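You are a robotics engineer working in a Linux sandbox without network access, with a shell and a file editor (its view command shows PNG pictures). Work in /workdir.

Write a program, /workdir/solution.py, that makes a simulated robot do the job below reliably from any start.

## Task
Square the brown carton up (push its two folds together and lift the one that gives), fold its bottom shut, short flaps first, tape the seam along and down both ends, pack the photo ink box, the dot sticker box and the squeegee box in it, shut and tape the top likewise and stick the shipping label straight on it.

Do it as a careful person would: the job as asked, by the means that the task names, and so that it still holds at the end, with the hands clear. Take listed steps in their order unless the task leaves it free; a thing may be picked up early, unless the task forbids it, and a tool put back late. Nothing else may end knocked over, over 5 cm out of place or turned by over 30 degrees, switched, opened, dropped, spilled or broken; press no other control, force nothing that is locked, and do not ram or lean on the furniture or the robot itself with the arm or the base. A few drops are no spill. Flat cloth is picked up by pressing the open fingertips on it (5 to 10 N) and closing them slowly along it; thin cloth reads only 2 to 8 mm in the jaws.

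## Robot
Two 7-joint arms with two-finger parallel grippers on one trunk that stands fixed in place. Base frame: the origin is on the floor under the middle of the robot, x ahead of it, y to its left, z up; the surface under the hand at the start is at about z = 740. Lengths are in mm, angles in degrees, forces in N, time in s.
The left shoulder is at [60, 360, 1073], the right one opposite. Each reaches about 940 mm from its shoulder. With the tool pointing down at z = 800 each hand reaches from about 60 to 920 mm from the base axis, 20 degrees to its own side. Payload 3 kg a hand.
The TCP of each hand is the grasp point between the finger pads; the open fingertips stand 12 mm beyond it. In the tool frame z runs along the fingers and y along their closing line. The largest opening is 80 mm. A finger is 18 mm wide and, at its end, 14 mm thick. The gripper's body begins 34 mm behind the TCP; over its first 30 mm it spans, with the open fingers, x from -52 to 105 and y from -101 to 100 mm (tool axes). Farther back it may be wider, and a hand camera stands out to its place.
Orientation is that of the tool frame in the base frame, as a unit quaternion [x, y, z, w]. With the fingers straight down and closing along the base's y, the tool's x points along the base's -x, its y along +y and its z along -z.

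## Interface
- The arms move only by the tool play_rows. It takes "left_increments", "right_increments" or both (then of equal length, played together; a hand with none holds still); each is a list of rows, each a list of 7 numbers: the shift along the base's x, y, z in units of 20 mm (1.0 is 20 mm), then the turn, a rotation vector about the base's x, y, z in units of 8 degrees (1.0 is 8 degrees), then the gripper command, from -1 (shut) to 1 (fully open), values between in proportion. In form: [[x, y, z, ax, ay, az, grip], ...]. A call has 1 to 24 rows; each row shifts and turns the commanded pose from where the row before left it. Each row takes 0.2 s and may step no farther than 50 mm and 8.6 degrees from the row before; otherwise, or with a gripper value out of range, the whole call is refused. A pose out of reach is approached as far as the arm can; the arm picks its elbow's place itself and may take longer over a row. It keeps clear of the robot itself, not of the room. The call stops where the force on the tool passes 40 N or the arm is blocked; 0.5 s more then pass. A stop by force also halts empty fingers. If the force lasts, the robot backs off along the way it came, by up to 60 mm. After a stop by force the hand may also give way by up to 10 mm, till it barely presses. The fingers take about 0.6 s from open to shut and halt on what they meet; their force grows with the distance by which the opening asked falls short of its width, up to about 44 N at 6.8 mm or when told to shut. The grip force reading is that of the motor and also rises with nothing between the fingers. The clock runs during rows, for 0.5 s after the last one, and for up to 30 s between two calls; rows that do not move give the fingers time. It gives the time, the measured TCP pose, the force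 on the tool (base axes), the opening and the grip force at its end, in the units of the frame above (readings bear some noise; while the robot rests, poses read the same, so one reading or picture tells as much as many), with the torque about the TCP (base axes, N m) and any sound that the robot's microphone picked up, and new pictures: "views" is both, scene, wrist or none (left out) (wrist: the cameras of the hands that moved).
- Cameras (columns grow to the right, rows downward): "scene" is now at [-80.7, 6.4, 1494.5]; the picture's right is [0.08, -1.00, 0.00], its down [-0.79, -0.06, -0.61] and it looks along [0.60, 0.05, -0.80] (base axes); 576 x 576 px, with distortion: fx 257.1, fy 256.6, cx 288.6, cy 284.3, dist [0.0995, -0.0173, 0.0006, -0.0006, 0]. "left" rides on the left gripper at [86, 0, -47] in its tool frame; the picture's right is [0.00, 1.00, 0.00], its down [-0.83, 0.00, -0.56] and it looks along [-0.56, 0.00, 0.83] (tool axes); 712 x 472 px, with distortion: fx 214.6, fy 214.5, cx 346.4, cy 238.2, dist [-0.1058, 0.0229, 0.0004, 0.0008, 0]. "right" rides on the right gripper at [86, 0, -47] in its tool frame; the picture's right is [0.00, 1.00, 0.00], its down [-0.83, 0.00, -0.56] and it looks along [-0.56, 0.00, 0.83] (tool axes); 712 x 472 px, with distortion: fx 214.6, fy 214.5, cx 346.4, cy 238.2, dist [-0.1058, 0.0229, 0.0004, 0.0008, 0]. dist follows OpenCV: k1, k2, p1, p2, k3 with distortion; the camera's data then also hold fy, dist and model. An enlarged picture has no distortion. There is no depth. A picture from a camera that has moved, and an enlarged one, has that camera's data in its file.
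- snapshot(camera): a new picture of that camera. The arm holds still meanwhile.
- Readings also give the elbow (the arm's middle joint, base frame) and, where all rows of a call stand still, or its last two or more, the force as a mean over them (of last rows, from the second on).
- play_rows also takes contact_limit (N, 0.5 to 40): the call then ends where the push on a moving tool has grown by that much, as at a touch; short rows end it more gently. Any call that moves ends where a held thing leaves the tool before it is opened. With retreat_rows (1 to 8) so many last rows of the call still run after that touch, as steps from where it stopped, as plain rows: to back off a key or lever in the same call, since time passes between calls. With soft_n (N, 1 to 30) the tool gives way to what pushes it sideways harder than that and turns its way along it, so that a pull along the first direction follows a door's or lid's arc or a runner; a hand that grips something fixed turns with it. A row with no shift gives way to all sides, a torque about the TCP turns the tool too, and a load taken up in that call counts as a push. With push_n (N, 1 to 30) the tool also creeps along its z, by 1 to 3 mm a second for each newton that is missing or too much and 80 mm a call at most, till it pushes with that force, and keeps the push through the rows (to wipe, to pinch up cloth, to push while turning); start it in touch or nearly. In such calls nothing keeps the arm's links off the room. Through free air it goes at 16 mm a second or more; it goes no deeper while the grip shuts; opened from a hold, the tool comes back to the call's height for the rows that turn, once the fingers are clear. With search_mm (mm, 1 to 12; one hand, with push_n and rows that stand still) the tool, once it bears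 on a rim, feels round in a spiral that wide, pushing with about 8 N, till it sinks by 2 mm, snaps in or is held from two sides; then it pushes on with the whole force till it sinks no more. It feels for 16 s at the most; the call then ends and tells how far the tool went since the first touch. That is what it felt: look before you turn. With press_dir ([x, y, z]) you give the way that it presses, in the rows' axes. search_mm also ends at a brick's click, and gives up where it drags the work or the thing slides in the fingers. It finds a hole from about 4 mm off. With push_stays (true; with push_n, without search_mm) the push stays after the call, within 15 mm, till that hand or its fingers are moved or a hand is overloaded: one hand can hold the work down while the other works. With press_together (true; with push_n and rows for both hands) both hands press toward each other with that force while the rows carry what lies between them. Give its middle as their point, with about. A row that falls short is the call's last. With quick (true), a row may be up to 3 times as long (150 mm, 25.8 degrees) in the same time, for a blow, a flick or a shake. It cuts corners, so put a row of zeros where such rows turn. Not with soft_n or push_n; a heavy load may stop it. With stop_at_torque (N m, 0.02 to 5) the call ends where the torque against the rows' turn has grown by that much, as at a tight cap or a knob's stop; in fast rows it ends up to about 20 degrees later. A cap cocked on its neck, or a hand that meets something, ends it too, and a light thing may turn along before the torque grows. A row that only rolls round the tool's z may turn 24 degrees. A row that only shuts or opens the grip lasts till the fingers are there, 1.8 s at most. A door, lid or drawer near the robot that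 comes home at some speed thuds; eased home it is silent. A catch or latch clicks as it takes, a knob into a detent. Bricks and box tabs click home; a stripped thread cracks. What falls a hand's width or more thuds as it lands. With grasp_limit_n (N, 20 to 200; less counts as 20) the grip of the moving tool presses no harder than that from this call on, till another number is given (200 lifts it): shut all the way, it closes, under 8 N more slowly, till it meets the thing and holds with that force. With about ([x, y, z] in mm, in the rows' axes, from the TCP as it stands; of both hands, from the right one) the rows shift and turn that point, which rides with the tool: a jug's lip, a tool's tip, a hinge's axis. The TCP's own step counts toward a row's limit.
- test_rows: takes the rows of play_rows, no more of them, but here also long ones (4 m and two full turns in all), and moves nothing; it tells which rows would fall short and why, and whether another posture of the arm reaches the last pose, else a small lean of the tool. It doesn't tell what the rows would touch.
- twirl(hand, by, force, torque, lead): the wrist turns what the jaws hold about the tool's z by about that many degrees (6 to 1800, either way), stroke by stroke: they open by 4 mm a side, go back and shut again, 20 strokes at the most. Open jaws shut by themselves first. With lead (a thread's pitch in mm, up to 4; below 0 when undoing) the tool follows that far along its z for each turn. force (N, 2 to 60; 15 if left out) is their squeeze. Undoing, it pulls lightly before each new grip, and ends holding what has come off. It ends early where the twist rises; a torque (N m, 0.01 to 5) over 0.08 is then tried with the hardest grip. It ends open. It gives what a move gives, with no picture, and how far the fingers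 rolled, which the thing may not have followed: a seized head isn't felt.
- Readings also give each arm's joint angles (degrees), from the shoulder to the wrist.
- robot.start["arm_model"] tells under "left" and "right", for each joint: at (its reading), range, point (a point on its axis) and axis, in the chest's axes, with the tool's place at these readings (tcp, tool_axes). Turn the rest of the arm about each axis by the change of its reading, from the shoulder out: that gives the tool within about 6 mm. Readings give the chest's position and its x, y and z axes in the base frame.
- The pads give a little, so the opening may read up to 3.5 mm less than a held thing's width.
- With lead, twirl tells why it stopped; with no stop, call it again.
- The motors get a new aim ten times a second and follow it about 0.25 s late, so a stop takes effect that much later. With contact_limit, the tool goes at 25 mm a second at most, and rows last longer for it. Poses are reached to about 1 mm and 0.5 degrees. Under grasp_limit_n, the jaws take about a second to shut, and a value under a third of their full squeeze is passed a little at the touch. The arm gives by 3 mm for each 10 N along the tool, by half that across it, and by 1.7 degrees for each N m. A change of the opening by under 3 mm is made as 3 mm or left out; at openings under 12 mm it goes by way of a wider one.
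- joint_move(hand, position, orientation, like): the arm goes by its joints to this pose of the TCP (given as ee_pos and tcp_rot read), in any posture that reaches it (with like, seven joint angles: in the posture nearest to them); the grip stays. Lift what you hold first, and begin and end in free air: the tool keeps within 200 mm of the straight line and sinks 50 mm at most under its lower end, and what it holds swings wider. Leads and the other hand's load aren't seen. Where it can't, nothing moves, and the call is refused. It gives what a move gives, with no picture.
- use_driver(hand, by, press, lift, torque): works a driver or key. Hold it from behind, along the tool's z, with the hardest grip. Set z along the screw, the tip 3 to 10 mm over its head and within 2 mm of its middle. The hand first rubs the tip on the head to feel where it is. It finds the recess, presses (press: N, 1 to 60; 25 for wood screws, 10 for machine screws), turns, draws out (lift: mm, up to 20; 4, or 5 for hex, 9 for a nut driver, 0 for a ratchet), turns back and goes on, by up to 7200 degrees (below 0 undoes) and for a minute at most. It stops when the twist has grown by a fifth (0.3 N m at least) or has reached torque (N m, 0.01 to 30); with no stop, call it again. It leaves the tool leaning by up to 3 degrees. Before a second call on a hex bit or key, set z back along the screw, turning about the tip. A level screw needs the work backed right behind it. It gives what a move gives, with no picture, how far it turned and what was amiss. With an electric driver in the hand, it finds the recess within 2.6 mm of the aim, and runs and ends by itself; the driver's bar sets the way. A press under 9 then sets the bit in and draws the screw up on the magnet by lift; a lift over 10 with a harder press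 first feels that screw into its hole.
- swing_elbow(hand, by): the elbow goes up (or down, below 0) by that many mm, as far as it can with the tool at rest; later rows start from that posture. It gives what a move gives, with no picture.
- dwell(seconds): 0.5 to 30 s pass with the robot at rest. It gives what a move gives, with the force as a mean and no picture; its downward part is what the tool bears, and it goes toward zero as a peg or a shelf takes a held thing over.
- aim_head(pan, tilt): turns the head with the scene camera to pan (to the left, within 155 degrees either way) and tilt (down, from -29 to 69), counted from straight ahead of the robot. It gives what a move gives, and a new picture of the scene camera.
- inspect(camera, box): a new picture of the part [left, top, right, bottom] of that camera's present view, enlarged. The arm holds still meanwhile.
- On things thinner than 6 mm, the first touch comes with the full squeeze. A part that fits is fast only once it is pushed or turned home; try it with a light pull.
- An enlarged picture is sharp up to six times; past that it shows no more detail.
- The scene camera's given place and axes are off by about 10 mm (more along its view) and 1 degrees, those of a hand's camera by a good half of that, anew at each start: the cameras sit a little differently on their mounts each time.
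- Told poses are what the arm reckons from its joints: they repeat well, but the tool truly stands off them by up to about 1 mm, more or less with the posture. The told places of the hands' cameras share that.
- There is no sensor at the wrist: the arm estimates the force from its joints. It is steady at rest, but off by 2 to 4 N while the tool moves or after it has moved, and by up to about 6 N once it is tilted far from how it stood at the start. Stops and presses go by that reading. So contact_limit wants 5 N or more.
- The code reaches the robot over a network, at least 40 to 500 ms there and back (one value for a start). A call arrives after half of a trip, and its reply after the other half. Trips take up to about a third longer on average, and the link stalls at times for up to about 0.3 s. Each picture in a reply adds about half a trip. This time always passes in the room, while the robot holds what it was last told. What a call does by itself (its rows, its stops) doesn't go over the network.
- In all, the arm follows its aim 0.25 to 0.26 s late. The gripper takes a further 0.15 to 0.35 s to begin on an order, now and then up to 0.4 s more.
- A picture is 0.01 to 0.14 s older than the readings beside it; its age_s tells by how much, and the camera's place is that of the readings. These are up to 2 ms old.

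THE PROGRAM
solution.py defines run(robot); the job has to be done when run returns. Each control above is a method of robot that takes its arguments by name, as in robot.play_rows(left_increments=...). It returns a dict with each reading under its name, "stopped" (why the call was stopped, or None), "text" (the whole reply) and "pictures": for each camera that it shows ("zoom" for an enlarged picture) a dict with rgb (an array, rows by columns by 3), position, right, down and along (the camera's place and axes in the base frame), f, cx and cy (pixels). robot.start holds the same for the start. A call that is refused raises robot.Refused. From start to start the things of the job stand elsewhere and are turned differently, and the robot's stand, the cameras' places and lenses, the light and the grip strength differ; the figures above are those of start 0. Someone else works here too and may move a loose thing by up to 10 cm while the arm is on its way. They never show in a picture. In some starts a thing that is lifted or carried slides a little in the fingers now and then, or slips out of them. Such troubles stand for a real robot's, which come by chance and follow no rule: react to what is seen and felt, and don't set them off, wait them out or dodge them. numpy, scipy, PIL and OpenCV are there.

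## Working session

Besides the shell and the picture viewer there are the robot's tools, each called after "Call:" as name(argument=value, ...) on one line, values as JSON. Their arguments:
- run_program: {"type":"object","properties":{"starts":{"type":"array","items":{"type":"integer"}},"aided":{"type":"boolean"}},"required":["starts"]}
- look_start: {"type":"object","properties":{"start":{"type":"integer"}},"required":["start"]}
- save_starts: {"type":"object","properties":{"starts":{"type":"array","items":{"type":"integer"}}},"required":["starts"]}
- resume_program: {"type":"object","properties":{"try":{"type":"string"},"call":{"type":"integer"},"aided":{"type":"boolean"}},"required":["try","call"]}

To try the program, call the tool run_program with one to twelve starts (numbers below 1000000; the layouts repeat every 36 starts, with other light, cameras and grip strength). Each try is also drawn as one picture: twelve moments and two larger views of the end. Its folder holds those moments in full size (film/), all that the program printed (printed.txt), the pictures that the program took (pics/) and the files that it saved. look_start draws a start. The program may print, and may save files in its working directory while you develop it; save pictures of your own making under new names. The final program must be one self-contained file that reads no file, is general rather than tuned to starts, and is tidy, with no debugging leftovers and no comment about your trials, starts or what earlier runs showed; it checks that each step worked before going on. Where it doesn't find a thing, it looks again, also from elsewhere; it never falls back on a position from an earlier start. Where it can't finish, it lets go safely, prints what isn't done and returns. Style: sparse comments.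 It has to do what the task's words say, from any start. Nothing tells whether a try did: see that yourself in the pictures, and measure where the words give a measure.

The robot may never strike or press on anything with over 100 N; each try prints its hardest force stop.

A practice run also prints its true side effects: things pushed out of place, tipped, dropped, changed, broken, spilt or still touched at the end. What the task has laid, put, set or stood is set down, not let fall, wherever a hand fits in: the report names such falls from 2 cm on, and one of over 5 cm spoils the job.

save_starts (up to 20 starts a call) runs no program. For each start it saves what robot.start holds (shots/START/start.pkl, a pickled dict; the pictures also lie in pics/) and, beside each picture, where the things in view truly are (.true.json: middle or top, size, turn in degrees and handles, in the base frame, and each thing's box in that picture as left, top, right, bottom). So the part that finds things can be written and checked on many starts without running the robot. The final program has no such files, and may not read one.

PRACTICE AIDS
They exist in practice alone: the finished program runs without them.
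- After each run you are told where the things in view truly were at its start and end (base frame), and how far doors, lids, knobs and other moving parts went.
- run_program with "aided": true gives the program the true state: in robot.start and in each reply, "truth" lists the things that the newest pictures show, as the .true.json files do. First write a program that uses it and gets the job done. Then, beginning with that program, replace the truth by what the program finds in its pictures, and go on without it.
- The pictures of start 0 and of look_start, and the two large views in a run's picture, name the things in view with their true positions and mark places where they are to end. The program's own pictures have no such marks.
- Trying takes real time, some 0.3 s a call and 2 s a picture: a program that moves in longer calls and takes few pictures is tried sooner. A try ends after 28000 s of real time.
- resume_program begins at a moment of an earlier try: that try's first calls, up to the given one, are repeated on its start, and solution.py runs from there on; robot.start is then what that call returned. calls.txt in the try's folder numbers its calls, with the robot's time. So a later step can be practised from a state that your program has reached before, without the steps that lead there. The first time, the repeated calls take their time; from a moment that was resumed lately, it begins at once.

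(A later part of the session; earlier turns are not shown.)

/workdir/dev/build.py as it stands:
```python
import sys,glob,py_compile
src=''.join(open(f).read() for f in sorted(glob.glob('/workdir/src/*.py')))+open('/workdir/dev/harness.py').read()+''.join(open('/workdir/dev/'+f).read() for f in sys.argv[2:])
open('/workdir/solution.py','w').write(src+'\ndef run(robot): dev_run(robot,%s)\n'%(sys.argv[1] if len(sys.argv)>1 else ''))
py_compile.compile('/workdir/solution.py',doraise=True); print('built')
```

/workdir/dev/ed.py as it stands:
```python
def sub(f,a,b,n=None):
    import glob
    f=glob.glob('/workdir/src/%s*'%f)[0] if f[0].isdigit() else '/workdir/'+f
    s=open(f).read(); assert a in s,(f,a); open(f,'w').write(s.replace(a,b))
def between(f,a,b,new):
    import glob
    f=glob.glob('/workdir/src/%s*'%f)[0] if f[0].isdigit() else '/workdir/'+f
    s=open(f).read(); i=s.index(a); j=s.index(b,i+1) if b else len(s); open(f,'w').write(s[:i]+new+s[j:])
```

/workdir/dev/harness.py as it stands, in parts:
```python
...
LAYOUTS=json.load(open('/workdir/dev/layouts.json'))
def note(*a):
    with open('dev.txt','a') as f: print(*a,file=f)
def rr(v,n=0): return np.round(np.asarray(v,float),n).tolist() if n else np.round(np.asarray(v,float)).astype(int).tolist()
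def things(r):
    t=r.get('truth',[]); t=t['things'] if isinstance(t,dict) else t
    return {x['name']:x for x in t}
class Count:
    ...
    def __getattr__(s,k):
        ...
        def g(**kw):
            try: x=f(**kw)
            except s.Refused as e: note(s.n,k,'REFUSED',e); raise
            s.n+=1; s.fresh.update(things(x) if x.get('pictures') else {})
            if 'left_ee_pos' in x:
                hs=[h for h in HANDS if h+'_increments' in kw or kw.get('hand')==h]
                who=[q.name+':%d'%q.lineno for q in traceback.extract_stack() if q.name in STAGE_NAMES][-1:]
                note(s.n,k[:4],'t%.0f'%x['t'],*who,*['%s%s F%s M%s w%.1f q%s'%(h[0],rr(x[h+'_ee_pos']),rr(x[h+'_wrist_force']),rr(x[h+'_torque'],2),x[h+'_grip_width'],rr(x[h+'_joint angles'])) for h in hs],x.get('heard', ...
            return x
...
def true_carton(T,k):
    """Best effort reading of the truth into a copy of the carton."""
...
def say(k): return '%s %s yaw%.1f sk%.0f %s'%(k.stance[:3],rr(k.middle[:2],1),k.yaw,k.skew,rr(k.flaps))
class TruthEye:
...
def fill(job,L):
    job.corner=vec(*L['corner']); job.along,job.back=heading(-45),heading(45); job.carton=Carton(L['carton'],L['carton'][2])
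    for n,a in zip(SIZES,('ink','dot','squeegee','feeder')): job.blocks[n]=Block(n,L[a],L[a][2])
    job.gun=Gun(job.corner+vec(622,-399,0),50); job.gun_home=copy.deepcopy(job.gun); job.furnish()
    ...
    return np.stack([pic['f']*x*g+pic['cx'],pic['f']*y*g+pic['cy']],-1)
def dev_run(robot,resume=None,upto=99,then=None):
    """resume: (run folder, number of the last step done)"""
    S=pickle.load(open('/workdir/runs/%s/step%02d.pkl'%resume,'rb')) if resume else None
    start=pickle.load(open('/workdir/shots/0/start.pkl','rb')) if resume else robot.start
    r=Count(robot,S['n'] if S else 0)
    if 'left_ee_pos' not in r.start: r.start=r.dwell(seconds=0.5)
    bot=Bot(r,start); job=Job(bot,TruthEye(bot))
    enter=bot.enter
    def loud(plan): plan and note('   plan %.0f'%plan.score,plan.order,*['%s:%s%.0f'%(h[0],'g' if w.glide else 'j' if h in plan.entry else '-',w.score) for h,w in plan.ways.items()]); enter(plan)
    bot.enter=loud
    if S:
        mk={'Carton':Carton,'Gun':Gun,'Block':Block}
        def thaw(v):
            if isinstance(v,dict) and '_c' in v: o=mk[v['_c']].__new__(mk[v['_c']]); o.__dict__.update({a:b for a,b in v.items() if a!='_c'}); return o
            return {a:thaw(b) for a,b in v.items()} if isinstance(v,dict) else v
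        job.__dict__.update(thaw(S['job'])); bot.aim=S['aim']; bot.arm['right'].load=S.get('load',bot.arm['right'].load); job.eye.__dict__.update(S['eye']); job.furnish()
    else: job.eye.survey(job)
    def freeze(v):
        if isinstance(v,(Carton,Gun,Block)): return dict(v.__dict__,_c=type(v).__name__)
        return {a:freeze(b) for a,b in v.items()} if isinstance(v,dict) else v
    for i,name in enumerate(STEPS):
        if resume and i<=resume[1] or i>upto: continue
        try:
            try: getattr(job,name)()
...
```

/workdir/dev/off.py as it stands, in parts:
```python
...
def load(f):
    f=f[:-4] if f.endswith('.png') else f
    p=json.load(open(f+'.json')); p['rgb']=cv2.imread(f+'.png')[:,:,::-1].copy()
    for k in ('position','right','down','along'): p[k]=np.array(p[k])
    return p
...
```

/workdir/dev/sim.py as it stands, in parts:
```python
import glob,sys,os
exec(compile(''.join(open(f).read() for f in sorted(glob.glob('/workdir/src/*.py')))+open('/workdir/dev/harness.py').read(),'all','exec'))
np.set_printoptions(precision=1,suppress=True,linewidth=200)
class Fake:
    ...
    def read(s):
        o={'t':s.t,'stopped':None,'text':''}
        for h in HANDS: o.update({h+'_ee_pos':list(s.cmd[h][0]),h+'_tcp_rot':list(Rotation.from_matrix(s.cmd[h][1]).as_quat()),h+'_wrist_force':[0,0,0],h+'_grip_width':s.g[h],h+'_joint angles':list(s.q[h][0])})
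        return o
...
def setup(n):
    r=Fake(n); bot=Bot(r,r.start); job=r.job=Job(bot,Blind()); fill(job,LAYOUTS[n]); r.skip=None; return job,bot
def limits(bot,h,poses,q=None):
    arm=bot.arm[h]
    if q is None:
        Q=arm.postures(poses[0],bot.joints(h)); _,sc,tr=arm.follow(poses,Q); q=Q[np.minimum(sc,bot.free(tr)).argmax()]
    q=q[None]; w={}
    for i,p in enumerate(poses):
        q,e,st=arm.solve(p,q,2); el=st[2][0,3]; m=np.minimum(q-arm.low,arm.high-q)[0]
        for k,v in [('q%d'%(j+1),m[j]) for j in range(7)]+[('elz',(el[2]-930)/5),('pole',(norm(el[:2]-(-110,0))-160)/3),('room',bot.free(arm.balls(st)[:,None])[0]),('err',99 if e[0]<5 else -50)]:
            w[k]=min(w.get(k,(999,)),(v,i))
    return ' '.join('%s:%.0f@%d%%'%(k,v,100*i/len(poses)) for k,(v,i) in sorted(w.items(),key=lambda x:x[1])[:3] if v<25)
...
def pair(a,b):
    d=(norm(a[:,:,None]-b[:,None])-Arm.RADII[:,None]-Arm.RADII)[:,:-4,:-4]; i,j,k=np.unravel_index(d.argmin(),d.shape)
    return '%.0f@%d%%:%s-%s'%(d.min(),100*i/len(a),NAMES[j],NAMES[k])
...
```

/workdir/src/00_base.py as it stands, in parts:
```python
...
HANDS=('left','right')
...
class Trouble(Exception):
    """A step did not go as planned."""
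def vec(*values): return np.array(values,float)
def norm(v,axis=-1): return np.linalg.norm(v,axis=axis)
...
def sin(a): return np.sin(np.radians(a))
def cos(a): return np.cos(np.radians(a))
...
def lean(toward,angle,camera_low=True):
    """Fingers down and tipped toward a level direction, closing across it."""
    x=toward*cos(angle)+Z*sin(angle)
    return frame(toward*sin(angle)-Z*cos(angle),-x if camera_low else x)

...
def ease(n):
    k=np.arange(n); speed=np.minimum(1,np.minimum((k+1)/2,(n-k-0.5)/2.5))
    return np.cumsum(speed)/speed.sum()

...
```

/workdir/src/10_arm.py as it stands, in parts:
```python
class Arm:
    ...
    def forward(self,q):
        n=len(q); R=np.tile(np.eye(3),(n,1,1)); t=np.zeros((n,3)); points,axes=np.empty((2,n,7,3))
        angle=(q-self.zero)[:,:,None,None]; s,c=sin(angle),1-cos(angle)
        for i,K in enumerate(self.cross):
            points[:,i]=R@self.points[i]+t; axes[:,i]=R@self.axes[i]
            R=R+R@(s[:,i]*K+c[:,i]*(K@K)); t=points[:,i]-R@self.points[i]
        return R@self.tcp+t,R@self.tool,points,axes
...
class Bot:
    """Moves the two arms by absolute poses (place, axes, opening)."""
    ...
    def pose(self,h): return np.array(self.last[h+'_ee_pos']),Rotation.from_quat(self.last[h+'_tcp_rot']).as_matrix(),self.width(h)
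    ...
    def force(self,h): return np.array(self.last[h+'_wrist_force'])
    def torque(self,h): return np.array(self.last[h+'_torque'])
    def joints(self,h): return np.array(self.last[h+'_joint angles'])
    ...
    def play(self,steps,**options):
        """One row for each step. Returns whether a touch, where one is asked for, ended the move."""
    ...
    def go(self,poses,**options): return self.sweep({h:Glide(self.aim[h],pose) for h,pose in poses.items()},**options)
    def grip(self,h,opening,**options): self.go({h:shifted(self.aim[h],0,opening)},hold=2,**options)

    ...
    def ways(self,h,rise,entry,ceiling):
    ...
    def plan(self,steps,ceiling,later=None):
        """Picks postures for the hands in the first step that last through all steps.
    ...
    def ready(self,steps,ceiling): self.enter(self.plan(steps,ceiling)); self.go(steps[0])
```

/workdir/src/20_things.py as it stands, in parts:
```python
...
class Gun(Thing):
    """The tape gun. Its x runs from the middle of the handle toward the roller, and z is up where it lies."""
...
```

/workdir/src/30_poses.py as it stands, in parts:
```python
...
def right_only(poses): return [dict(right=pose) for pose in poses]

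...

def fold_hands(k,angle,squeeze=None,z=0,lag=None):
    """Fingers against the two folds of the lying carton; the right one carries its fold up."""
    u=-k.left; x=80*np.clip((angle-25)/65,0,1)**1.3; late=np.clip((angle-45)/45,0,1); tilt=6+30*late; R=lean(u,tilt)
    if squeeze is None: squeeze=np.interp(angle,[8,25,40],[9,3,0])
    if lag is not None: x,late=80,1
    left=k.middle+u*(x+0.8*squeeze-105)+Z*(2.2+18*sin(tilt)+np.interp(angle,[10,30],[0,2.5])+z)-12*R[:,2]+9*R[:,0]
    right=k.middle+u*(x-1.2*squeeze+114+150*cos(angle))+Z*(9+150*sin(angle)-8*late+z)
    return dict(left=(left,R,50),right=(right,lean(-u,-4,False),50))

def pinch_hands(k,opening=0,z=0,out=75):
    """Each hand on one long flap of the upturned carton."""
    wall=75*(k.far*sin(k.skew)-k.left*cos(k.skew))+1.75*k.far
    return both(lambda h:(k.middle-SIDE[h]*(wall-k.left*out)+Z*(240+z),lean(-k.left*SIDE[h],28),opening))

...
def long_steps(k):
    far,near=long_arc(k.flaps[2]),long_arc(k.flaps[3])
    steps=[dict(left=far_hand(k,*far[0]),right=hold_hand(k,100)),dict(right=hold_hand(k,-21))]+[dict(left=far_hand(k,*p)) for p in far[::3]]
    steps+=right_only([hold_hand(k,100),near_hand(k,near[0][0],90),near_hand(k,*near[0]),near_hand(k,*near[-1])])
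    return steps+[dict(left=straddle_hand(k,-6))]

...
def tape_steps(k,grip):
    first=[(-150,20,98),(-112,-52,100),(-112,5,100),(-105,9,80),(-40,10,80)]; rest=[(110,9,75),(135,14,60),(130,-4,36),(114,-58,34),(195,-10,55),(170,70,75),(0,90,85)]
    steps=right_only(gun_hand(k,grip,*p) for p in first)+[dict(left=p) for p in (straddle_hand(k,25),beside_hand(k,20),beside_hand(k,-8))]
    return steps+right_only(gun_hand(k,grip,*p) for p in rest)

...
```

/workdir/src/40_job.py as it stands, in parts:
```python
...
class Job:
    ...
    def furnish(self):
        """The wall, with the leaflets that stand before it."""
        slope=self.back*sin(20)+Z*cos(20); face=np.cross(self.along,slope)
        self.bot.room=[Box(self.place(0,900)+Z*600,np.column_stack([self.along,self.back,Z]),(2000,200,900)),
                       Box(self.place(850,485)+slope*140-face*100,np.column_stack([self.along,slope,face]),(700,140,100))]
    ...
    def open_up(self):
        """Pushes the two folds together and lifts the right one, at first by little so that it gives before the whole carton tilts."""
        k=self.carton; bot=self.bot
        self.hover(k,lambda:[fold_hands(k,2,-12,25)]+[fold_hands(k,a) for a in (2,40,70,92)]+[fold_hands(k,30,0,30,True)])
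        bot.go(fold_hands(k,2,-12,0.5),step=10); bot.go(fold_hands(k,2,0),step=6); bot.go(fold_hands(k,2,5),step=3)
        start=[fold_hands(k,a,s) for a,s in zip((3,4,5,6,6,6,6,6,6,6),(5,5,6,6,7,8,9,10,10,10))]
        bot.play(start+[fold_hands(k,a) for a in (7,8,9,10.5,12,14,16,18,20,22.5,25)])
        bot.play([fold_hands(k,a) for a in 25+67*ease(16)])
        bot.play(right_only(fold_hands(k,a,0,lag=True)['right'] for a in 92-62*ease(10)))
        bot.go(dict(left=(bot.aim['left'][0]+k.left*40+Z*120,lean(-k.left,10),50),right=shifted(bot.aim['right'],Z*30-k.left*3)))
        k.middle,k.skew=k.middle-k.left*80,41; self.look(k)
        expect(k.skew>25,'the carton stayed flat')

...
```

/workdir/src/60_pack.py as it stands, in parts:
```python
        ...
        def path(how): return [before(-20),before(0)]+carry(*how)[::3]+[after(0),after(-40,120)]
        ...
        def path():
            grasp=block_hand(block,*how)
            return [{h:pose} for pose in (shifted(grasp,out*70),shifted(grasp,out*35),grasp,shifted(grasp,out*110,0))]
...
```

```bash
cd /workdir; cat > dev/x_open.py <<'E'
TruthEye.survey=lambda s,job:fill(job,min(LAYOUTS,key=lambda l:norm(vec(*l['feeder'][:2],*l['squeegee'][:2])-(things(s.bot.robot.start)['label feeder']['centre'][:2]+things(s.bot.robot.start)['squeegee box']['centre'][:2]))))
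def experiment(job):
    bot=job.bot; k=job.carton; r=bot.robot
    def hands(lt,lz,rt,rz,sq,z=0):
        u=-k.left; R=lean(u,lt); left=k.middle+u*(sq/2-105)+Z*(lz+z)-12*R[:,2]+9*R[:,0]
        Q=lean(-u,rt,False); right=k.middle+u*(255-sq/2)+Z*(12.5+rz+z)-2*Q[:,2]-9*Q[:,0]
        return dict(left=(left,R,50),right=(right,Q,50))
    def skew():
        T=things(r.snapshot(camera='left')); t=T.get('brown carton left wall',{}).get('now'); return T,t
    first=True; out=[]
    for a,b in VARS:
        if first: bot.ready([hands(*a,-24,25)],job.ceiling); first=False
        bot.go(hands(*a,-24,0.5),step=10); bot.go(hands(*a,-4),step=6,hold=2)
        f0=(bot.force('right')-bot.force('left'))@-k.left/2; F=[]
        def f(): return round(float((bot.force('right')-bot.force('left'))@-k.left/2-f0))
        try:
            bot.go(hands(*a,7),step=4); bot.go(hands(*b,7),step=4,swing=3,hold=1)
            for sq in (13,19): bot.go(hands(*b,sq),step=2,hold=2); F.append((f(),skew()[1]))
        except Trouble as t: F.append('stop')
        out.append('%s>%s %s'%(a[:3],b,F))
        bot.go(hands(*b,6),step=4); bot.go(hands(*a,4),step=4,swing=3); bot.go(hands(*a,-24,0.5),step=8); bot.go(hands(*a,-24,25))
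        t=true_carton(skew()[0],k); k.__dict__.update(t.__dict__)
    note('\n'.join('@'+o for o in out))
VARS=[((6,z,-4,0),(6,z,-4,10)) for z in (4.1,5.1)]+[((6,z,-14,2),(6,z,-14,12)) for z in (4.1,5.1,6.1)]+[((0,z,-4,0),(15,z+5,-15,15)) for z in (2,3,4,5)]+[((0,3,-4,0),(25,12,-25,20))]
E
python3 dev/build.py "upto=0,then=experiment" x_open.py
```

```text
built
```

Call:
run_program(starts=[22,27], aided=true)

```text
start 22: the program ran to its end; ended at 182 s after 145 calls; force stops 0; side effects: none; picture: runs/065_start22/film.png
truly, at the start (base frame, mm): brown carton middle [577.0, -193.0, 742.0], turned -13.0 degrees; photo ink box middle [391.0, -97.0, 761.0], turned 136.0 degrees; brown carton inside top [567.0, -237.0, 818.0], turned -13.0 degrees; dot sticker box middle [446.0, -31.0, 759.0], turned -55.0 degrees; squeegee box middle [671.0, 3.0, 752.0], turned -31.0 degrees; shipping label middle [515.0, 55.0, 815.0], turned -49.0 degrees; label feeder middle [534.0, 72.0, 777.0], turned -49.0 degrees; brown carton left bottom flap middle [528.0, -269.0, 748.0], turned to 0.0 degrees (shut 90.0, open 0.0); brown carton front bottom flap middle [556.0, -280.0, 742.0], turned to 0.0 degrees (shut 90.0, open 0.0); brown carton left wall middle [548.0, -186.0, 748.0], turned to 2.0 degrees (shut 90.0, open 0.0); brown carton left top flap middle [567.0, -104.0, 748.0], turned to 0.0 degrees (shut 90.0, open 0.0); light switch rocker middle [872.0, 236.0, 1193.0], turned to 7.0 degrees (shut -7.0, open 7.0); brown carton front top flap middle [598.0, -107.0, 742.0], turned to 0.0 degrees (shut 90.0, open 0.0); brown carton back bottom flap middle [702.0, -315.0, 751.0], turned to 0.0 degrees (shut 90.0, open 0.0); brown carton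 back wall middle [723.0, -228.0, 751.0], turned to 178.0 degrees (shut 90.0, open 0.0); carton leaflet middle [924.0, 13.0, 873.0], turned -41.0 degrees
truly, at the end (base frame, mm): brown carton middle [546.0, -308.0, 742.0], turned -44.0 degrees; photo ink box middle [391.0, -97.0, 761.0], turned 136.0 degrees; dot sticker box middle [446.0, -31.0, 759.0], turned -55.0 degrees; squeegee box middle [671.0, 3.0, 752.0], turned -31.0 degrees; brown carton left wall middle [524.0, -287.0, 748.0], turned to 2.0 degrees (shut 90.0, open 0.0); brown carton back wall middle [654.0, -412.0, 751.0], turned to 178.0 degrees (shut 90.0, open 0.0); brown carton left bottom flap middle [465.0, -348.0, 748.0], turned to 0.0 degrees (shut 90.0, open 0.0); brown carton left top flap middle [583.0, -225.0, 748.0], turned to -0.0 degrees (shut 90.0, open 0.0); brown carton back top flap middle [715.0, -348.0, 751.0], turned to 0.0 degrees (shut 90.0, open 0.0); brown carton back bottom flap middle [592.0, -475.0, 751.0], turned to 0.0 degrees (shut 90.0, open 0.0); brown carton front top flap middle [607.0, -244.0, 742.0], turned to 0.4 degrees (shut 90.0, open 0.0); brown carton front bottom flap middle [484.0, -371.0, 742.0], turned to 0.1 degrees (shut 90.0, open 0.0); red tape gun middle [874.0, -410.0, 769.0], turned 50.0 degrees; grey pressure roller middle [984.0, -567.0, 765.0], turned 45.0 degrees; roller cradle middle [1008.0, -590.0, 753.0], turned 45.0 degrees; red drive roller middle [1037.0, -607.0, 765.0], turned 45.0 degrees
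truly, parts that move: brown carton left bottom flap turns from 90 (shut) to 0 (open) degrees: 0 at the start, 0 to 0 on the way, 0 at the end; brown carton front bottom flap turns from 90 (shut) to 0 (open) degrees: 0 at the start, 0 to 0.1 on the way, 0.1 at the end; brown carton left wall turns from 90 (shut) to 0 (open) degrees: 2 at the start, 2 to 12 on the way, 2 at the end; brown carton left top flap turns from 90 (shut) to 0 (open) degrees: 0 at the start, 0 to 0 on the way, -0 at the end; light switch rocker turns from -7 (shut) to 7 (open) degrees: 7 at the start, 7 to 7 on the way, 7 at the end; brown carton front top flap turns from 90 (shut) to 0 (open) degrees: 0 at the start, 0 to 0.4 on the way, 0.4 at the end; brown carton back bottom flap turns from 90 (shut) to 0 (open) degrees: 0 at the start, 0 to 0 on the way, 0 at the end; brown carton back wall turns from 90 (shut) to 0 (open) degrees: 178 at the start, 168 to 178 on the way, 178 at the end
last step 22 t 181.6 real 231

start 27: the program ran to its end; ended at 167 s after 145 calls; force stops 0; side effects: none; picture: runs/065_start27/film.png
truly, at the start (base frame, mm): brown carton middle [603.0, -143.0, 742.0], turned -48.0 degrees; photo ink box middle [435.0, -25.0, 761.0], turned 118.0 degrees; brown carton inside top [570.0, -173.0, 818.0], turned -48.0 degrees; dot sticker box middle [511.0, 52.0, 759.0], turned -71.0 degrees; squeegee box middle [744.0, 18.0, 752.0], turned 84.0 degrees; shipping label middle [600.0, 147.0, 815.0], turned -49.0 degrees; label feeder middle [619.0, 164.0, 777.0], turned -49.0 degrees; brown carton left bottom flap middle [520.0, -178.0, 748.0], turned to 0.0 degrees (shut 90.0, open 0.0); brown carton front bottom flap middle [537.0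, -203.0, 742.0], turned to 0.0 degrees (shut 90.0, open 0.0); brown carton back bottom flap middle [638.0, -314.0, 751.0], turned to 0.0 degrees (shut 90.0, open 0.0); brown carton left wall middle [582.0, -121.0, 748.0], turned to 2.0 degrees (shut 90.0, open 0.0); brown carton back wall middle [704.0, -254.0, 751.0], turned to 178.0 degrees (shut 90.0, open 0.0); door lever middle [644.0, 589.0, 1021.0], turned to -0.0 degrees (shut 0.0, open 40.0); brown carton left top flap middle [645.0, -63.0, 748.0], turned to 0.0 degrees (shut 90.0, open 0.0); light switch rocker middle [908.0, 271.0, 1193.0], turned to 7.0 degrees (shut -7.0, open 7.0); brown carton front top flap middle [668.0, -83.0, 742.0], turned to 0.0 degrees (shut 90.0, open 0.0)
truly, at the end (base frame, mm): brown carton middle [568.0, -243.0, 742.0], turned -44.0 degrees; photo ink box middle [435.0, -25.0, 761.0], turned 118.0 degrees; brown carton inside top [538.0, -275.0, 818.0], turned -44.0 degrees; dot sticker box middle [511.0, 52.0, 759.0], turned -71.0 degrees; squeegee box middle [744.0, 18.0, 752.0], turned 84.0 degrees; shipping label middle [600.0, 147.0, 815.0], turned -49.0 degrees; brown carton left wall middle [547.0, -222.0, 748.0], turned to 2.0 degrees (shut 90.0, open 0.0); brown carton back wall middle [677.0, -347.0, 751.0], turned to 178.0 degrees (shut 90.0, open 0.0); brown carton left bottom flap middle [488.0, -283.0, 748.0], turned to 0.0 degrees (shut 90.0, open 0.0); brown carton left top flap middle [606.0, -161.0, 748.0], turned to 0.0 degrees (shut 90.0, open 0.0); brown carton back top flap middle [738.0, -283.0, 751.0], turned to 0.0 degrees (shut 90.0, open 0.0); brown carton back bottom flap middle [615.0, -411.0, 751.0], turned to 0.0 degrees (shut 90.0, open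 0.0); brown carton front bottom flap middle [507.0, -307.0, 742.0], turned to 0.1 degrees (shut 90.0, open 0.0); brown carton front top flap middle [630.0, -179.0, 742.0], turned to 0.4 degrees (shut 90.0, open 0.0); red tape gun middle [910.0, -374.0, 769.0], turned 50.0 degrees; grey pressure roller middle [1019.0, -531.0, 765.0], turned 45.0 degrees
truly, parts that move: brown carton left bottom flap turns from 90 (shut) to 0 (open) degrees: 0 at the start, 0 to 0 on the way, 0 at the end; brown carton front bottom flap turns from 90 (shut) to 0 (open) degrees: 0 at the start, 0 to 0.1 on the way, 0.1 at the end; brown carton back bottom flap turns from 90 (shut) to 0 (open) degrees: 0 at the start, 0 to 0 on the way, 0 at the end; brown carton left wall turns from 90 (shut) to 0 (open) degrees: 2 at the start, 2 to 12 on the way, 2 at the end; brown carton back wall turns from 90 (shut) to 0 (open) degrees: 178 at the start, 168 to 178 on the way, 178 at the end; door lever turns from 0 (shut) to 40 (open) degrees: -0 at the start, -0 to -0 on the way, -0 at the end; brown carton left top flap turns from 90 (shut) to 0 (open) degrees: 0 at the start, 0 to 0 on the way, 0 at the end; light switch rocker turns from -7 (shut) to 7 (open) degrees: 7 at the start, 7 to 7 on the way, 7 at the end
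last step 22 t 167.0 real 218
```

```bash
cd /workdir; grep -h '^@' runs/065_start*/dev.txt
```

```text
@(6, 4.1, -4)>(6, 4.1, -4, 10) [(14, 2.0), (20, 7.4)]
@(6, 5.1, -4)>(6, 5.1, -4, 10) [(16, 2.1), (23, 2.1)]
@(6, 4.1, -14)>(6, 4.1, -14, 12) [(16, 2.0), (23, 7.8)]
@(6, 5.1, -14)>(6, 5.1, -14, 12) [(16, 2.1), (24, 2.1)]
@(6, 6.1, -14)>(6, 6.1, -14, 12) [(14, 2.1), (22, 2.1)]
@(0, 2, -4)>(15, 7, -15, 15) [(14, 2.0), (21, 2.0)]
@(0, 3, -4)>(15, 8, -15, 15) [(13, 2.0), (20, 10.0)]
@(0, 4, -4)>(15, 9, -15, 15) [(13, 2.0), (20, 2.0)]
@(0, 5, -4)>(15, 10, -15, 15) [(12, 2.1), (21, 2.1)]
@(0, 3, -4)>(25, 12, -25, 20) [(16, 2.0), (20, 12.0)]
@(6, 4.1, -4)>(6, 4.1, -4, 10) [(16, 2.1), (24, 7.6)]
@(6, 5.1, -4)>(6, 5.1, -4, 10) [(18, 2.1), (23, 7.4)]
@(6, 4.1, -14)>(6, 4.1, -14, 12) [(14, 2.1), (22, 2.1)]
@(6, 5.1, -14)>(6, 5.1, -14, 12) [(15, 2.1), (24, 2.1)]
@(6, 6.1, -14)>(6, 6.1, -14, 12) [(18, 2.1), (26, 2.1)]
@(0, 2, -4)>(15, 7, -15, 15) [(15, 2.0), (21, 9.7)]
@(0, 3, -4)>(15, 8, -15, 15) [(18, 2.0), (22, 10.0)]
@(0, 4, -4)>(15, 9, -15, 15) [(14, 2.1), (22, 2.1)]
@(0, 5, -4)>(15, 10, -15, 15) [(14, 2.1), (20, 2.1)]
@(0, 3, -4)>(25, 12, -25, 20) [(14, 2.0), (19, 12.0)]
```

```bash
cd /workdir; python3 - <<'E'
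import sys; sys.path.insert(0,'dev')
from ed import *
f='dev/x_open.py'
sub(f,"Z*(12.5+rz+z)-2*Q[:,2]-9*Q[:,0]","Z*(rz+z)-12*Q[:,2]-9*Q[:,0]")
sub(f,"for sq in (13,19): bot.go(hands(*b,sq),step=2,hold=2); F.append((f(),skew()[1]))","""for sq in (10,15,20,25):
                bot.go(hands(*b,sq),step=2,hold=2); F.append((f(),skew()[1]))
                if F[-1][1]>4: break""")
sub(f,"(a[:3],b,F)","(a,b[0],F)")
between(f,"VARS=",None,"VARS=[((6,z,14,q),(14,z+3,14,q+12)) for z,q in ((3.6,8.9),(4.6,8.9),(5.6,8.9),(3.6,7),(3.6,8),(3.6,10),(3.6,11),(4.6,7),(4.6,11))]+[((6,3.6,14,8.9),(6,3.6,14,19)),((3,2.6,14,8.9),(14,6,14,21))]\n")
E
python3 dev/build.py "upto=0,then=experiment" x_open.py
```

```text
built
```

Call:
run_program(starts=[22,27], aided=true)

```text
start 22: the program ran to its end; ended at 188 s after 162 calls; force stops 0; side effects: none; picture: runs/066_start22/film.png
truly, at the start (base frame, mm): brown carton middle [577.0, -193.0, 742.0], turned -13.0 degrees; photo ink box middle [391.0, -97.0, 761.0], turned 136.0 degrees; brown carton inside top [567.0, -237.0, 818.0], turned -13.0 degrees; dot sticker box middle [446.0, -31.0, 759.0], turned -55.0 degrees; squeegee box middle [671.0, 3.0, 752.0], turned -31.0 degrees; shipping label middle [515.0, 55.0, 815.0], turned -49.0 degrees; label feeder middle [534.0, 72.0, 777.0], turned -49.0 degrees; brown carton left bottom flap middle [528.0, -269.0, 748.0], turned to 0.0 degrees (shut 90.0, open 0.0); brown carton front bottom flap middle [556.0, -280.0, 742.0], turned to 0.0 degrees (shut 90.0, open 0.0); brown carton left wall middle [548.0, -186.0, 748.0], turned to 2.0 degrees (shut 90.0, open 0.0); brown carton left top flap middle [567.0, -104.0, 748.0], turned to 0.0 degrees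 (shut 90.0, open 0.0); light switch rocker middle [872.0, 236.0, 1193.0], turned to 7.0 degrees (shut -7.0, open 7.0); brown carton front top flap middle [598.0, -107.0, 742.0], turned to 0.0 degrees (shut 90.0, open 0.0); brown carton back bottom flap middle [702.0, -315.0, 751.0], turned to 0.0 degrees (shut 90.0, open 0.0); brown carton back wall middle [723.0, -228.0, 751.0], turned to 178.0 degrees (shut 90.0, open 0.0); carton leaflet middle [924.0, 13.0, 873.0], turned -41.0 degrees
truly, at the end (base frame, mm): brown carton middle [551.0, -308.0, 742.0], turned -46.0 degrees; photo ink box middle [388.0, -97.0, 761.0], turned 136.0 degrees; dot sticker box middle [446.0, -31.0, 759.0], turned -55.0 degrees; squeegee box middle [671.0, 3.0, 752.0], turned -31.0 degrees; brown carton left wall middle [530.0, -286.0, 748.0], turned to 2.0 degrees (shut 90.0, open 0.0); brown carton left top flap middle [591.0, -227.0, 748.0], turned to 0.1 degrees (shut 90.0, open 0.0); brown carton left bottom flap middle [469.0, -345.0, 748.0], turned to 0.0 degrees (shut 90.0, open 0.0); brown carton back wall middle [655.0, -415.0, 751.0], turned to 178.0 degrees (shut 90.0, open 0.0); brown carton front top flap middle [614.0, -246.0, 742.0], turned to 0.1 degrees (shut 90.0, open 0.0); brown carton front bottom flap middle [487.0, -370.0, 742.0], turned to 0.2 degrees (shut 90.0, open 0.0); brown carton back top flap middle [719.0, -353.0, 751.0], turned to 0.1 degrees (shut 90.0, open 0.0); brown carton back bottom flap middle [591.0, -477.0, 751.0], turned to 0.0 degrees (shut 90.0, open 0.0); red tape gun middle [874.0, -410.0, 769.0], turned 50.0 degrees; grey pressure roller middle [984.0, -567.0, 765.0], turned 45.0 degrees; roller cradle middle [1008.0, -590.0, 753.0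], turned 45.0 degrees; red drive roller middle [1037.0, -607.0, 765.0], turned 45.0 degrees
truly, parts that move: brown carton left bottom flap turns from 90 (shut) to 0 (open) degrees: 0 at the start, 0 to 0 on the way, 0 at the end; brown carton front bottom flap turns from 90 (shut) to 0 (open) degrees: 0 at the start, 0 to 0.2 on the way, 0.2 at the end; brown carton left wall turns from 90 (shut) to 0 (open) degrees: 2 at the start, 2 to 8.8 on the way, 2 at the end; brown carton left top flap turns from 90 (shut) to 0 (open) degrees: 0 at the start, 0 to 0.1 on the way, 0.1 at the end; light switch rocker turns from -7 (shut) to 7 (open) degrees: 7 at the start, 7 to 7 on the way, 7 at the end; brown carton front top flap turns from 90 (shut) to 0 (open) degrees: 0 at the start, 0 to 0.1 on the way, 0.1 at the end; brown carton back bottom flap turns from 90 (shut) to 0 (open) degrees: 0 at the start, 0 to 0 on the way, 0 at the end; brown carton back wall turns from 90 (shut) to 0 (open) degrees: 178 at the start, 171.2 to 178 on the way, 178 at the end
last step 22 t 187.2 real 357

start 27: the program ran to its end; ended at 170 s after 159 calls; force stops 3, the hardest at 40 N; side effects: none; picture: runs/066_start27/film.png
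truly, at the start (base frame, mm): brown carton middle [603.0, -143.0, 742.0], turned -48.0 degrees; photo ink box middle [435.0, -25.0, 761.0], turned 118.0 degrees; brown carton inside top [570.0, -173.0, 818.0], turned -48.0 degrees; dot sticker box middle [511.0, 52.0, 759.0], turned -71.0 degrees; squeegee box middle [744.0, 18.0, 752.0], turned 84.0 degrees; shipping label middle [600.0, 147.0, 815.0], turned -49.0 degrees; label feeder middle [619.0, 164.0, 777.0], turned -49.0 degrees; brown carton left bottom flap middle [520.0, -178.0, 748.0], turned to 0.0 degrees (shut 90.0, open 0.0); brown carton front bottom flap middle [537.0, -203.0, 742.0], turned to 0.0 degrees (shut 90.0, open 0.0); brown carton back bottom flap middle [638.0, -314.0, 751.0], turned to 0.0 degrees (shut 90.0, open 0.0); brown carton left wall middle [582.0, -121.0, 748.0], turned to 2.0 degrees (shut 90.0, open 0.0); brown carton back wall middle [704.0, -254.0, 751.0], turned to 178.0 degrees (shut 90.0, open 0.0); door lever middle [644.0, 589.0, 1021.0], turned to -0.0 degrees (shut 0.0, open 40.0); brown carton left top flap middle [645.0, -63.0, 748.0], turned to 0.0 degrees (shut 90.0, open 0.0); light switch rocker middle [908.0, 271.0, 1193.0], turned to 7.0 degrees (shut -7.0, open 7.0); brown carton front top flap middle [668.0, -83.0, 742.0], turned to 0.0 degrees (shut 90.0, open 0.0)
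truly, at the end (base frame, mm): brown carton middle [577.0, -258.0, 742.0], turned -44.0 degrees; photo ink box middle [435.0, -25.0, 761.0], turned 118.0 degrees; brown carton inside top [546.0, -290.0, 818.0], turned -44.0 degrees; dot sticker box middle [511.0, 52.0, 759.0], turned -71.0 degrees; squeegee box middle [744.0, 18.0, 752.0], turned 84.0 degrees; shipping label middle [600.0, 147.0, 815.0], turned -49.0 degrees; brown carton left wall middle [555.0, -237.0, 748.0], turned to 2.0 degrees (shut 90.0, open 0.0); brown carton left top flap middle [614.0, -176.0, 748.0], turned to 0.0 degrees (shut 90.0, open 0.0); brown carton back wall middle [684.0, -362.0, 751.0], turned to 178.0 degrees (shut 90.0, open 0.0); brown carton left bottom flap middle [496.0, -297.0, 748.0], turned to 0.0 degrees (shut 90.0, open 0.0); brown carton front top flap middle [639.0, -194.0, 742.0], turned to 0.1 degrees (shut 90.0, open 0.0); brown carton back top flap middle [746.0, -298.0, 751.0], turned to 0.1 degrees (shut 90.0, open 0.0); brown carton front bottom flap middle [515.0, -321.0, 742.0], turned to 0.2 degrees (shut 90.0, open 0.0); brown carton back bottom flap middle [622.0, -426.0, 751.0], turned to 0.1 degrees (shut 90.0, open 0.0); red tape gun middle [910.0, -374.0, 769.0], turned 50.0 degrees; grey pressure roller middle [1019.0, -531.0, 765.0], turned 45.0 degrees
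truly, parts that move: brown carton left bottom flap turns from 90 (shut) to 0 (open) degrees: 0 at the start, 0 to 0 on the way, 0 at the end; brown carton front bottom flap turns from 90 (shut) to 0 (open) degrees: 0 at the start, 0 to 0.2 on the way, 0.2 at the end; brown carton back bottom flap turns from 90 (shut) to 0 (open) degrees: 0 at the start, 0 to 0.1 on the way, 0.1 at the end; brown carton left wall turns from 90 (shut) to 0 (open) degrees: 2 at the start, 2 to 7.9 on the way, 2 at the end; brown carton back wall turns from 90 (shut) to 0 (open) degrees: 178 at the start, 172.1 to 178 on the way, 178 at the end; door lever turns from 0 (shut) to 40 (open) degrees: -0 at the start, -0 to -0 on the way, -0 at the end; brown carton left top flap turns from 90 (shut) to 0 (open) degrees: 0 at the start, 0 to 0 on the way, 0 at the end; light switch rocker turns from -7 (shut) to 7 (open) degrees: 7 at the start, 7 to 7 on the way, 7 at the end
last step 22 t 169.9 real 305
```

```bash
cd /workdir; grep -h '^@' runs/066_start*/dev.txt; grep -B1 "stopped" runs/066_start27/dev.txt | cut -c1-330 | sed -E 's/ q\[[^]]*\]//g'
```

```text
@(6, 3.6, 14, 8.9)>14 [(10, 2.4), (16, 8.2)]
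@(6, 4.6, 14, 8.9)>14 [(8, 2.0), (12, 7.7)]
@(6, 5.6, 14, 8.9)>14 [(9, 2.1), (14, 7.8)]
@(6, 3.6, 14, 7)>14 [(10, 2.0), (14, 7.9)]
@(6, 3.6, 14, 8)>14 [(10, 2.0), (15, 8.2)]
@(6, 3.6, 14, 10)>14 [(12, 2.0), (15, 8.0)]
@(6, 3.6, 14, 11)>14 [(10, 2.0), (-2, 2.0), (0, 2.0), (1, 2.0)]
@(6, 4.6, 14, 7)>14 [(8, 2.0), (14, 7.2)]
@(6, 4.6, 14, 11)>14 [(13, 2.1), (17, 2.1), (23, 2.1), (29, 8.8)]
@(6, 3.6, 14, 8.9)>6 [(10, 6.9)]
@(3, 2.6, 14, 8.9)>14 [(11, 8.4)]
@(6, 3.6, 14, 8.9)>14 ['stop']
@(6, 4.6, 14, 8.9)>14 [(14, 2.1), (17, 7.8)]
@(6, 5.6, 14, 8.9)>14 [(1, 2.0), (1, 2.0), (1, 2.0), (2, 2.0)]
@(6, 3.6, 14, 7)>14 [(12, 2.1), (17, 2.1), 'stop']
@(6, 3.6, 14, 8)>14 [(11, 2.0), (15, 7.3)]
@(6, 3.6, 14, 10)>14 [(10, 2.0), (15, 7.9)]
@(6, 3.6, 14, 11)>14 [(10, 2.0), (15, 7.7)]
@(6, 4.6, 14, 7)>14 [(11, 2.1), (16, 7.3)]
@(6, 4.6, 14, 11)>14 [(12, 2.0), (18, 2.0), (23, 2.1), 'stop']
@(6, 3.6, 14, 8.9)>6 [(9, 5.6)]
@(3, 2.6, 14, 8.9)>14 [(11, 4.8)]
19 play t21 l[484, -160, 754] F[-3, 6, -1] M[-0.06, 0.4, -0.03] w49.9 r[758, -425, 772] F[7, -5, -2] M[-0.01, 0.09, 0.03] w50.2  
20 play t22 l[483, -160, 754] F[2, 1, -1] M[-0.01, 0.31, -0.08] w49.9 r[758, -426, 772] F[3, -3, 0] M[0.1, 0.19, -0.02] w50.2  stopped in row 3 (left hand): the force on the tool passed its limit at 40 N (the readings are from after the stop); the commanded pose is now t
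--
62 play t67 l[487, -164, 754] F[-11, 13, 1] M[-0.23, 0.28, -0.16] w49.9 r[759, -431, 772] F[14, -12, -1] M[-0.05, -0.04, 0.05] w50.2  
64 play t68 l[487, -164, 754] F[1, 1, 1] M[-0.26, 0.19, -0.12] w49.9 r[758, -430, 772] F[1, 1, -1] M[0.04, -0.01, 0.06] w50.2  stopped in row 3 (left hand): the force on the tool passed its limit at 40 N (the readings are from after the stop); the commanded pose is now t
--
130 play t139 l[492, -174, 754] F[-16, 18, 1] M[-0.24, 0.23, -0.11] w49.9 r[763, -440, 778] F[17, -16, 0] M[-0.06, -0.1, -0.07] w50.2  
132 play t140 l[492, -174, 754] F[2, 2, 0] M[-0.32, 0.18, 0.04] w49.9 r[762, -440, 778] F[1, 0, 0] M[0.04, 0.0, -0.1] w50.2  stopped in row 3 (left hand): the force on the tool passed its limit at 40 N (the readings are from after the stop); the commanded pose is now the
```

```bash
cd /workdir; export OMP_NUM_THREADS=1 OPENBLAS_NUM_THREADS=1; python3 - <<'E'
import sys; sys.path.insert(0,'dev')
from ed import *
between('30',"def fold_hands","def pinch_hands",'''def fold_hands(k,angle,squeeze=None,z=0,lag=False):
    """A fingertip edge in the crease of each fold of the lying carton, where a squeeze opens it best; the right one carries its fold up."""
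    u=-k.left; x=80*np.clip((angle-25)/65,0,1)**1.3; late=np.clip((angle-45)/45,0,1); early=np.interp(angle,[14,45],[1,0])
    if squeeze is None: squeeze=np.interp(angle,[8,25,40],[9,3,0])
    if lag: x,late,early=80,1,0
    tilt=4+30*late+2*(1-early); L,R=lean(u,tilt),lean(-u,18*early-4,False)
    left=k.middle+u*(x+0.8*squeeze-105)+Z*(1.9+18*sin(tilt)+np.interp(angle,[2,6,30],[0,2,3])+z)
    right=k.middle+u*(x-1.2*squeeze+105+150*cos(angle))+Z*(150*sin(angle)-3+6.3*early-8*late+z)
    return dict(left=(left-12*L[:,2]+9*L[:,0],L,50),right=(right-12*R[:,2]-9*R[:,0],R,50))

''')
between('40',"        bot.go(fold_hands(k,2,-12,0.5),step=10)","        bot.play(right_only(fold_hands(k,a,0,lag",'''        bot.settle(fold_hands(k,2,-12,4),step=10); bot.go(fold_hands(k,2,-4),step=4); slack=bot.squeeze(k.left); bot.go(fold_hands(k,2,4),step=3)
        lift=[fold_hands(k,a,s) for a,s in zip((2,3,4,5,6,6,6,6,6,6,6,6),(4,4,4,5,5,6,7,8,9,10,10,10))]
        lift+=[fold_hands(k,a) for a in (7,8,9,10.5,12,14,16,18,20,22.5,25,28,31,33,33)]
        bot.play(lift)
        if bot.squeeze(k.left)-slack>15:
            bot.play(lift[::-1]); bot.go(fold_hands(k,2,-12,1),step=6); raise Trouble('the fold did not give')
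        bot.play([fold_hands(k,a) for a in 33+59*ease(15)])
''')
sub('10',"    def grip(self,h,opening",'''    def settle(self,poses,**options):
        """The same, and later moves make up for what the unloaded arms fell short by."""
        self.go(poses,hold=1,**options)
        for h in poses: self.aim[h]=self.pose(h)[:2]+self.aim[h][2:]
    def grip(self,h,opening''')
sub('10',"    def torque(self,h)","    def squeeze(self,left): return (self.force('left')-self.force('right'))@left/2\n    def torque(self,h)")
sub('dev/harness.py',"'%s%s F%s M%s w%.1f q%s'%(h[0],rr(x[h+'_ee_pos']),","'%s%s e%s F%s M%s w%.1f q%s'%(h[0],rr(x[h+'_ee_pos']),rr(x[h+'_ee_pos']-(vec(*kw['position']) if 'position' in kw else s.bot.aim[h][0]),1),")
sub('dev/harness.py',"bot=Bot(r,start); job","bot=r.bot=Bot(r,start); job")
sub('dev/sim.py',"def limits(bot",'''def revive(run,step,look=None):
    S=pickle.load(open('/workdir/runs/%s/step%02d.pkl'%(run,step),'rb')); job,bot=setup(0); r=bot.robot
    L=pickle.load(open('/workdir/runs/%s/look%03d.pkl'%(run,look or S['n']),'rb'))['last']
    job.__dict__.update(thaw(S['job'])); job.furnish(); bot.arm['right'].load=S['load']
    for h in HANDS: r.q[h]=np.array(L[h+'_joint angles'])[None]; r.cmd[h]=[x[0] for x in r.arm[h].forward(r.q[h])[:2]]; r.g[h]=L[h+'_grip_width']
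    bot.last=r.read(); bot.aim={h:bot.pose(h) for h in HANDS}; return job,bot
def limits(bot''')
between('dev/harness.py',"        mk={'Carton'","        job.__dict__.update(thaw","")
sub('dev/harness.py',"def dev_run(","""def thaw(v):
    if isinstance(v,dict) and '_c' in v: c=globals()[v['_c']]; o=c.__new__(c); o.__dict__.update({a:b for a,b in v.items() if a!='_c'}); return o
    return {a:thaw(b) for a,b in v.items()} if isinstance(v,dict) else v
def dev_run(""")
E
cat > /tmp/t.py <<'E'
LIB=1
exec(open('/workdir/dev/sim.py').read())
for run,step in (('064_start12',5),('064_start18',5),('064_start33',15)):
    job,bot=revive(run,step); k=job.carton; steps=long_steps(k); print(run,say(k),rr(bot.joints('left')),rr(bot.joints('right')))
    for later in (None,tape_steps(k,Gun.GRIP)):
        p=bot.plan(steps,job.ceiling,later); a,b=p.ways.values()
        print('  ',rr(p.score),p.order,rr([a.score,b.score]),rr(a.postures),rr(b.postures),'path',pair(a.trace,b.trace),'| ',pair(a.transit,b.transit[:1].repeat(11,0)),pair(a.transit[-1:].repeat(11,0),b.transit),pair(a.transit[:1].repeat(11,0),b.transit),pair(a.transit,b.transit[-1:].repeat(11,0)))
E
python3 /tmp/t.py; grep -A12 "== 15" runs/064_start33/dev.txt | cut -c1-200
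```

```text
064_start12 inv [611.5, -195.0] yaw-63.0 sk89 [64, 65, 0, 0] [67, 16, -29, 108, 16, 49, 56] [41, 22, -45, 101, 26, 70, -40]
   20 ('left', 'right') [21, 21] [[31, 33, -7, 79, 53, 63, -94]] [[31, -6, -16, 129, 0, 48, -11]] path 46@96%:blk-h |  117@9%:h-h 123@90%:h-h 9@81%:h-h 9@0%:h-h
   -19 ('left', 'right') [15, 15] [[18, 43, 62, 68, -2, 25, 22], [-23, 71, 85, 80, -37, 56, -52]] [[59, -7, -43, 129, -5, 48, -8]] path 46@96%:blk-h |  -19@45%:h-l5 123@90%:h-h 9@81%:h-h -75@36%:blk-l6
064_start18 inv [597.0, -113.5] yaw-59.0 sk88 [63, 64, 0, 0] [39, 3, -3, 124, 6, 44, 63] [46, 22, -42, 100, 25, 70, -36]
   20 ('left', 'right') [21, 21] [[18, 21, 3, 97, 51, 58, -99]] [[47, -3, -23, 127, 0, 49, -7]] path 46@96%:blk-h |  118@9%:h-h 123@90%:h-h 7@81%:h-h 7@0%:h-h
   -2 ('left', 'right') [-2, 16] [[140, -79, -85, 97, -50, 58, -42]] [[64, -4, -40, 126, -2, 49, -5]] path 46@96%:blk-h |  119@0%:h-h 123@90%:h-h 7@90%:h-h 7@0%:h-h
064_start33 upr [586.5, -221.5] yaw-69.0 sk93 [63, 64, -61, -59] [73, 20, -28, 121, 97, 22, 74] [-32, 31, 25, 99, 24, 78, 48]
   15 ('left', 'right') [22, 15] [[42, 49, -25, 70, 70, 67, -104]] [[105, -63, -85, 135, -72, 69, 39]] path 46@96%:blk-h |  208@45%:h-cam 149@90%:h-h 39@90%:cam-h 27@18%:cam-h
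   8 ('left', 'right') [8, 9] [[24, 48, 57, 72, 42, 6, 24], [-15, 75, 73, 73, -31, 51, -62]] [[-26, -2, 40, 141, 4, 32, -10]] path 46@96%:blk-h |  75@45%:cam-l5 144@81%:h-h 39@90%:cam-h -82@36%:l7-l6
== 15 slide call 361 real 640 upr [586.5, -221.5] yaw-69.0 sk93 [63, 64, -61, -59]
   plan 8 ('left', 'right') l:j8 r:g9
362 join t516 fold_long:579 l[457, -298, 970] F[-2, 1, -1] M[-0.1, -0.3, 0.22] w79.9 q[48, 34, 14, 97, 69, 14, 50]  
362 joint_move REFUSED it found no way there; nothing moved
363 join t518 fold_long:579 l[450, -372, 1059] F[-2, 0, -2] M[-0.19, -0.16, 0.39] w79.9 q[36, 41, 36, 84, 55, 10, 38]  
363 joint_move REFUSED it found no way there; nothing moved
   carton upr [586.5, -221.5] yaw-69.0 sk93 [63, 64, -61, -59] | moved [0, 0] 0 tilt 90
```

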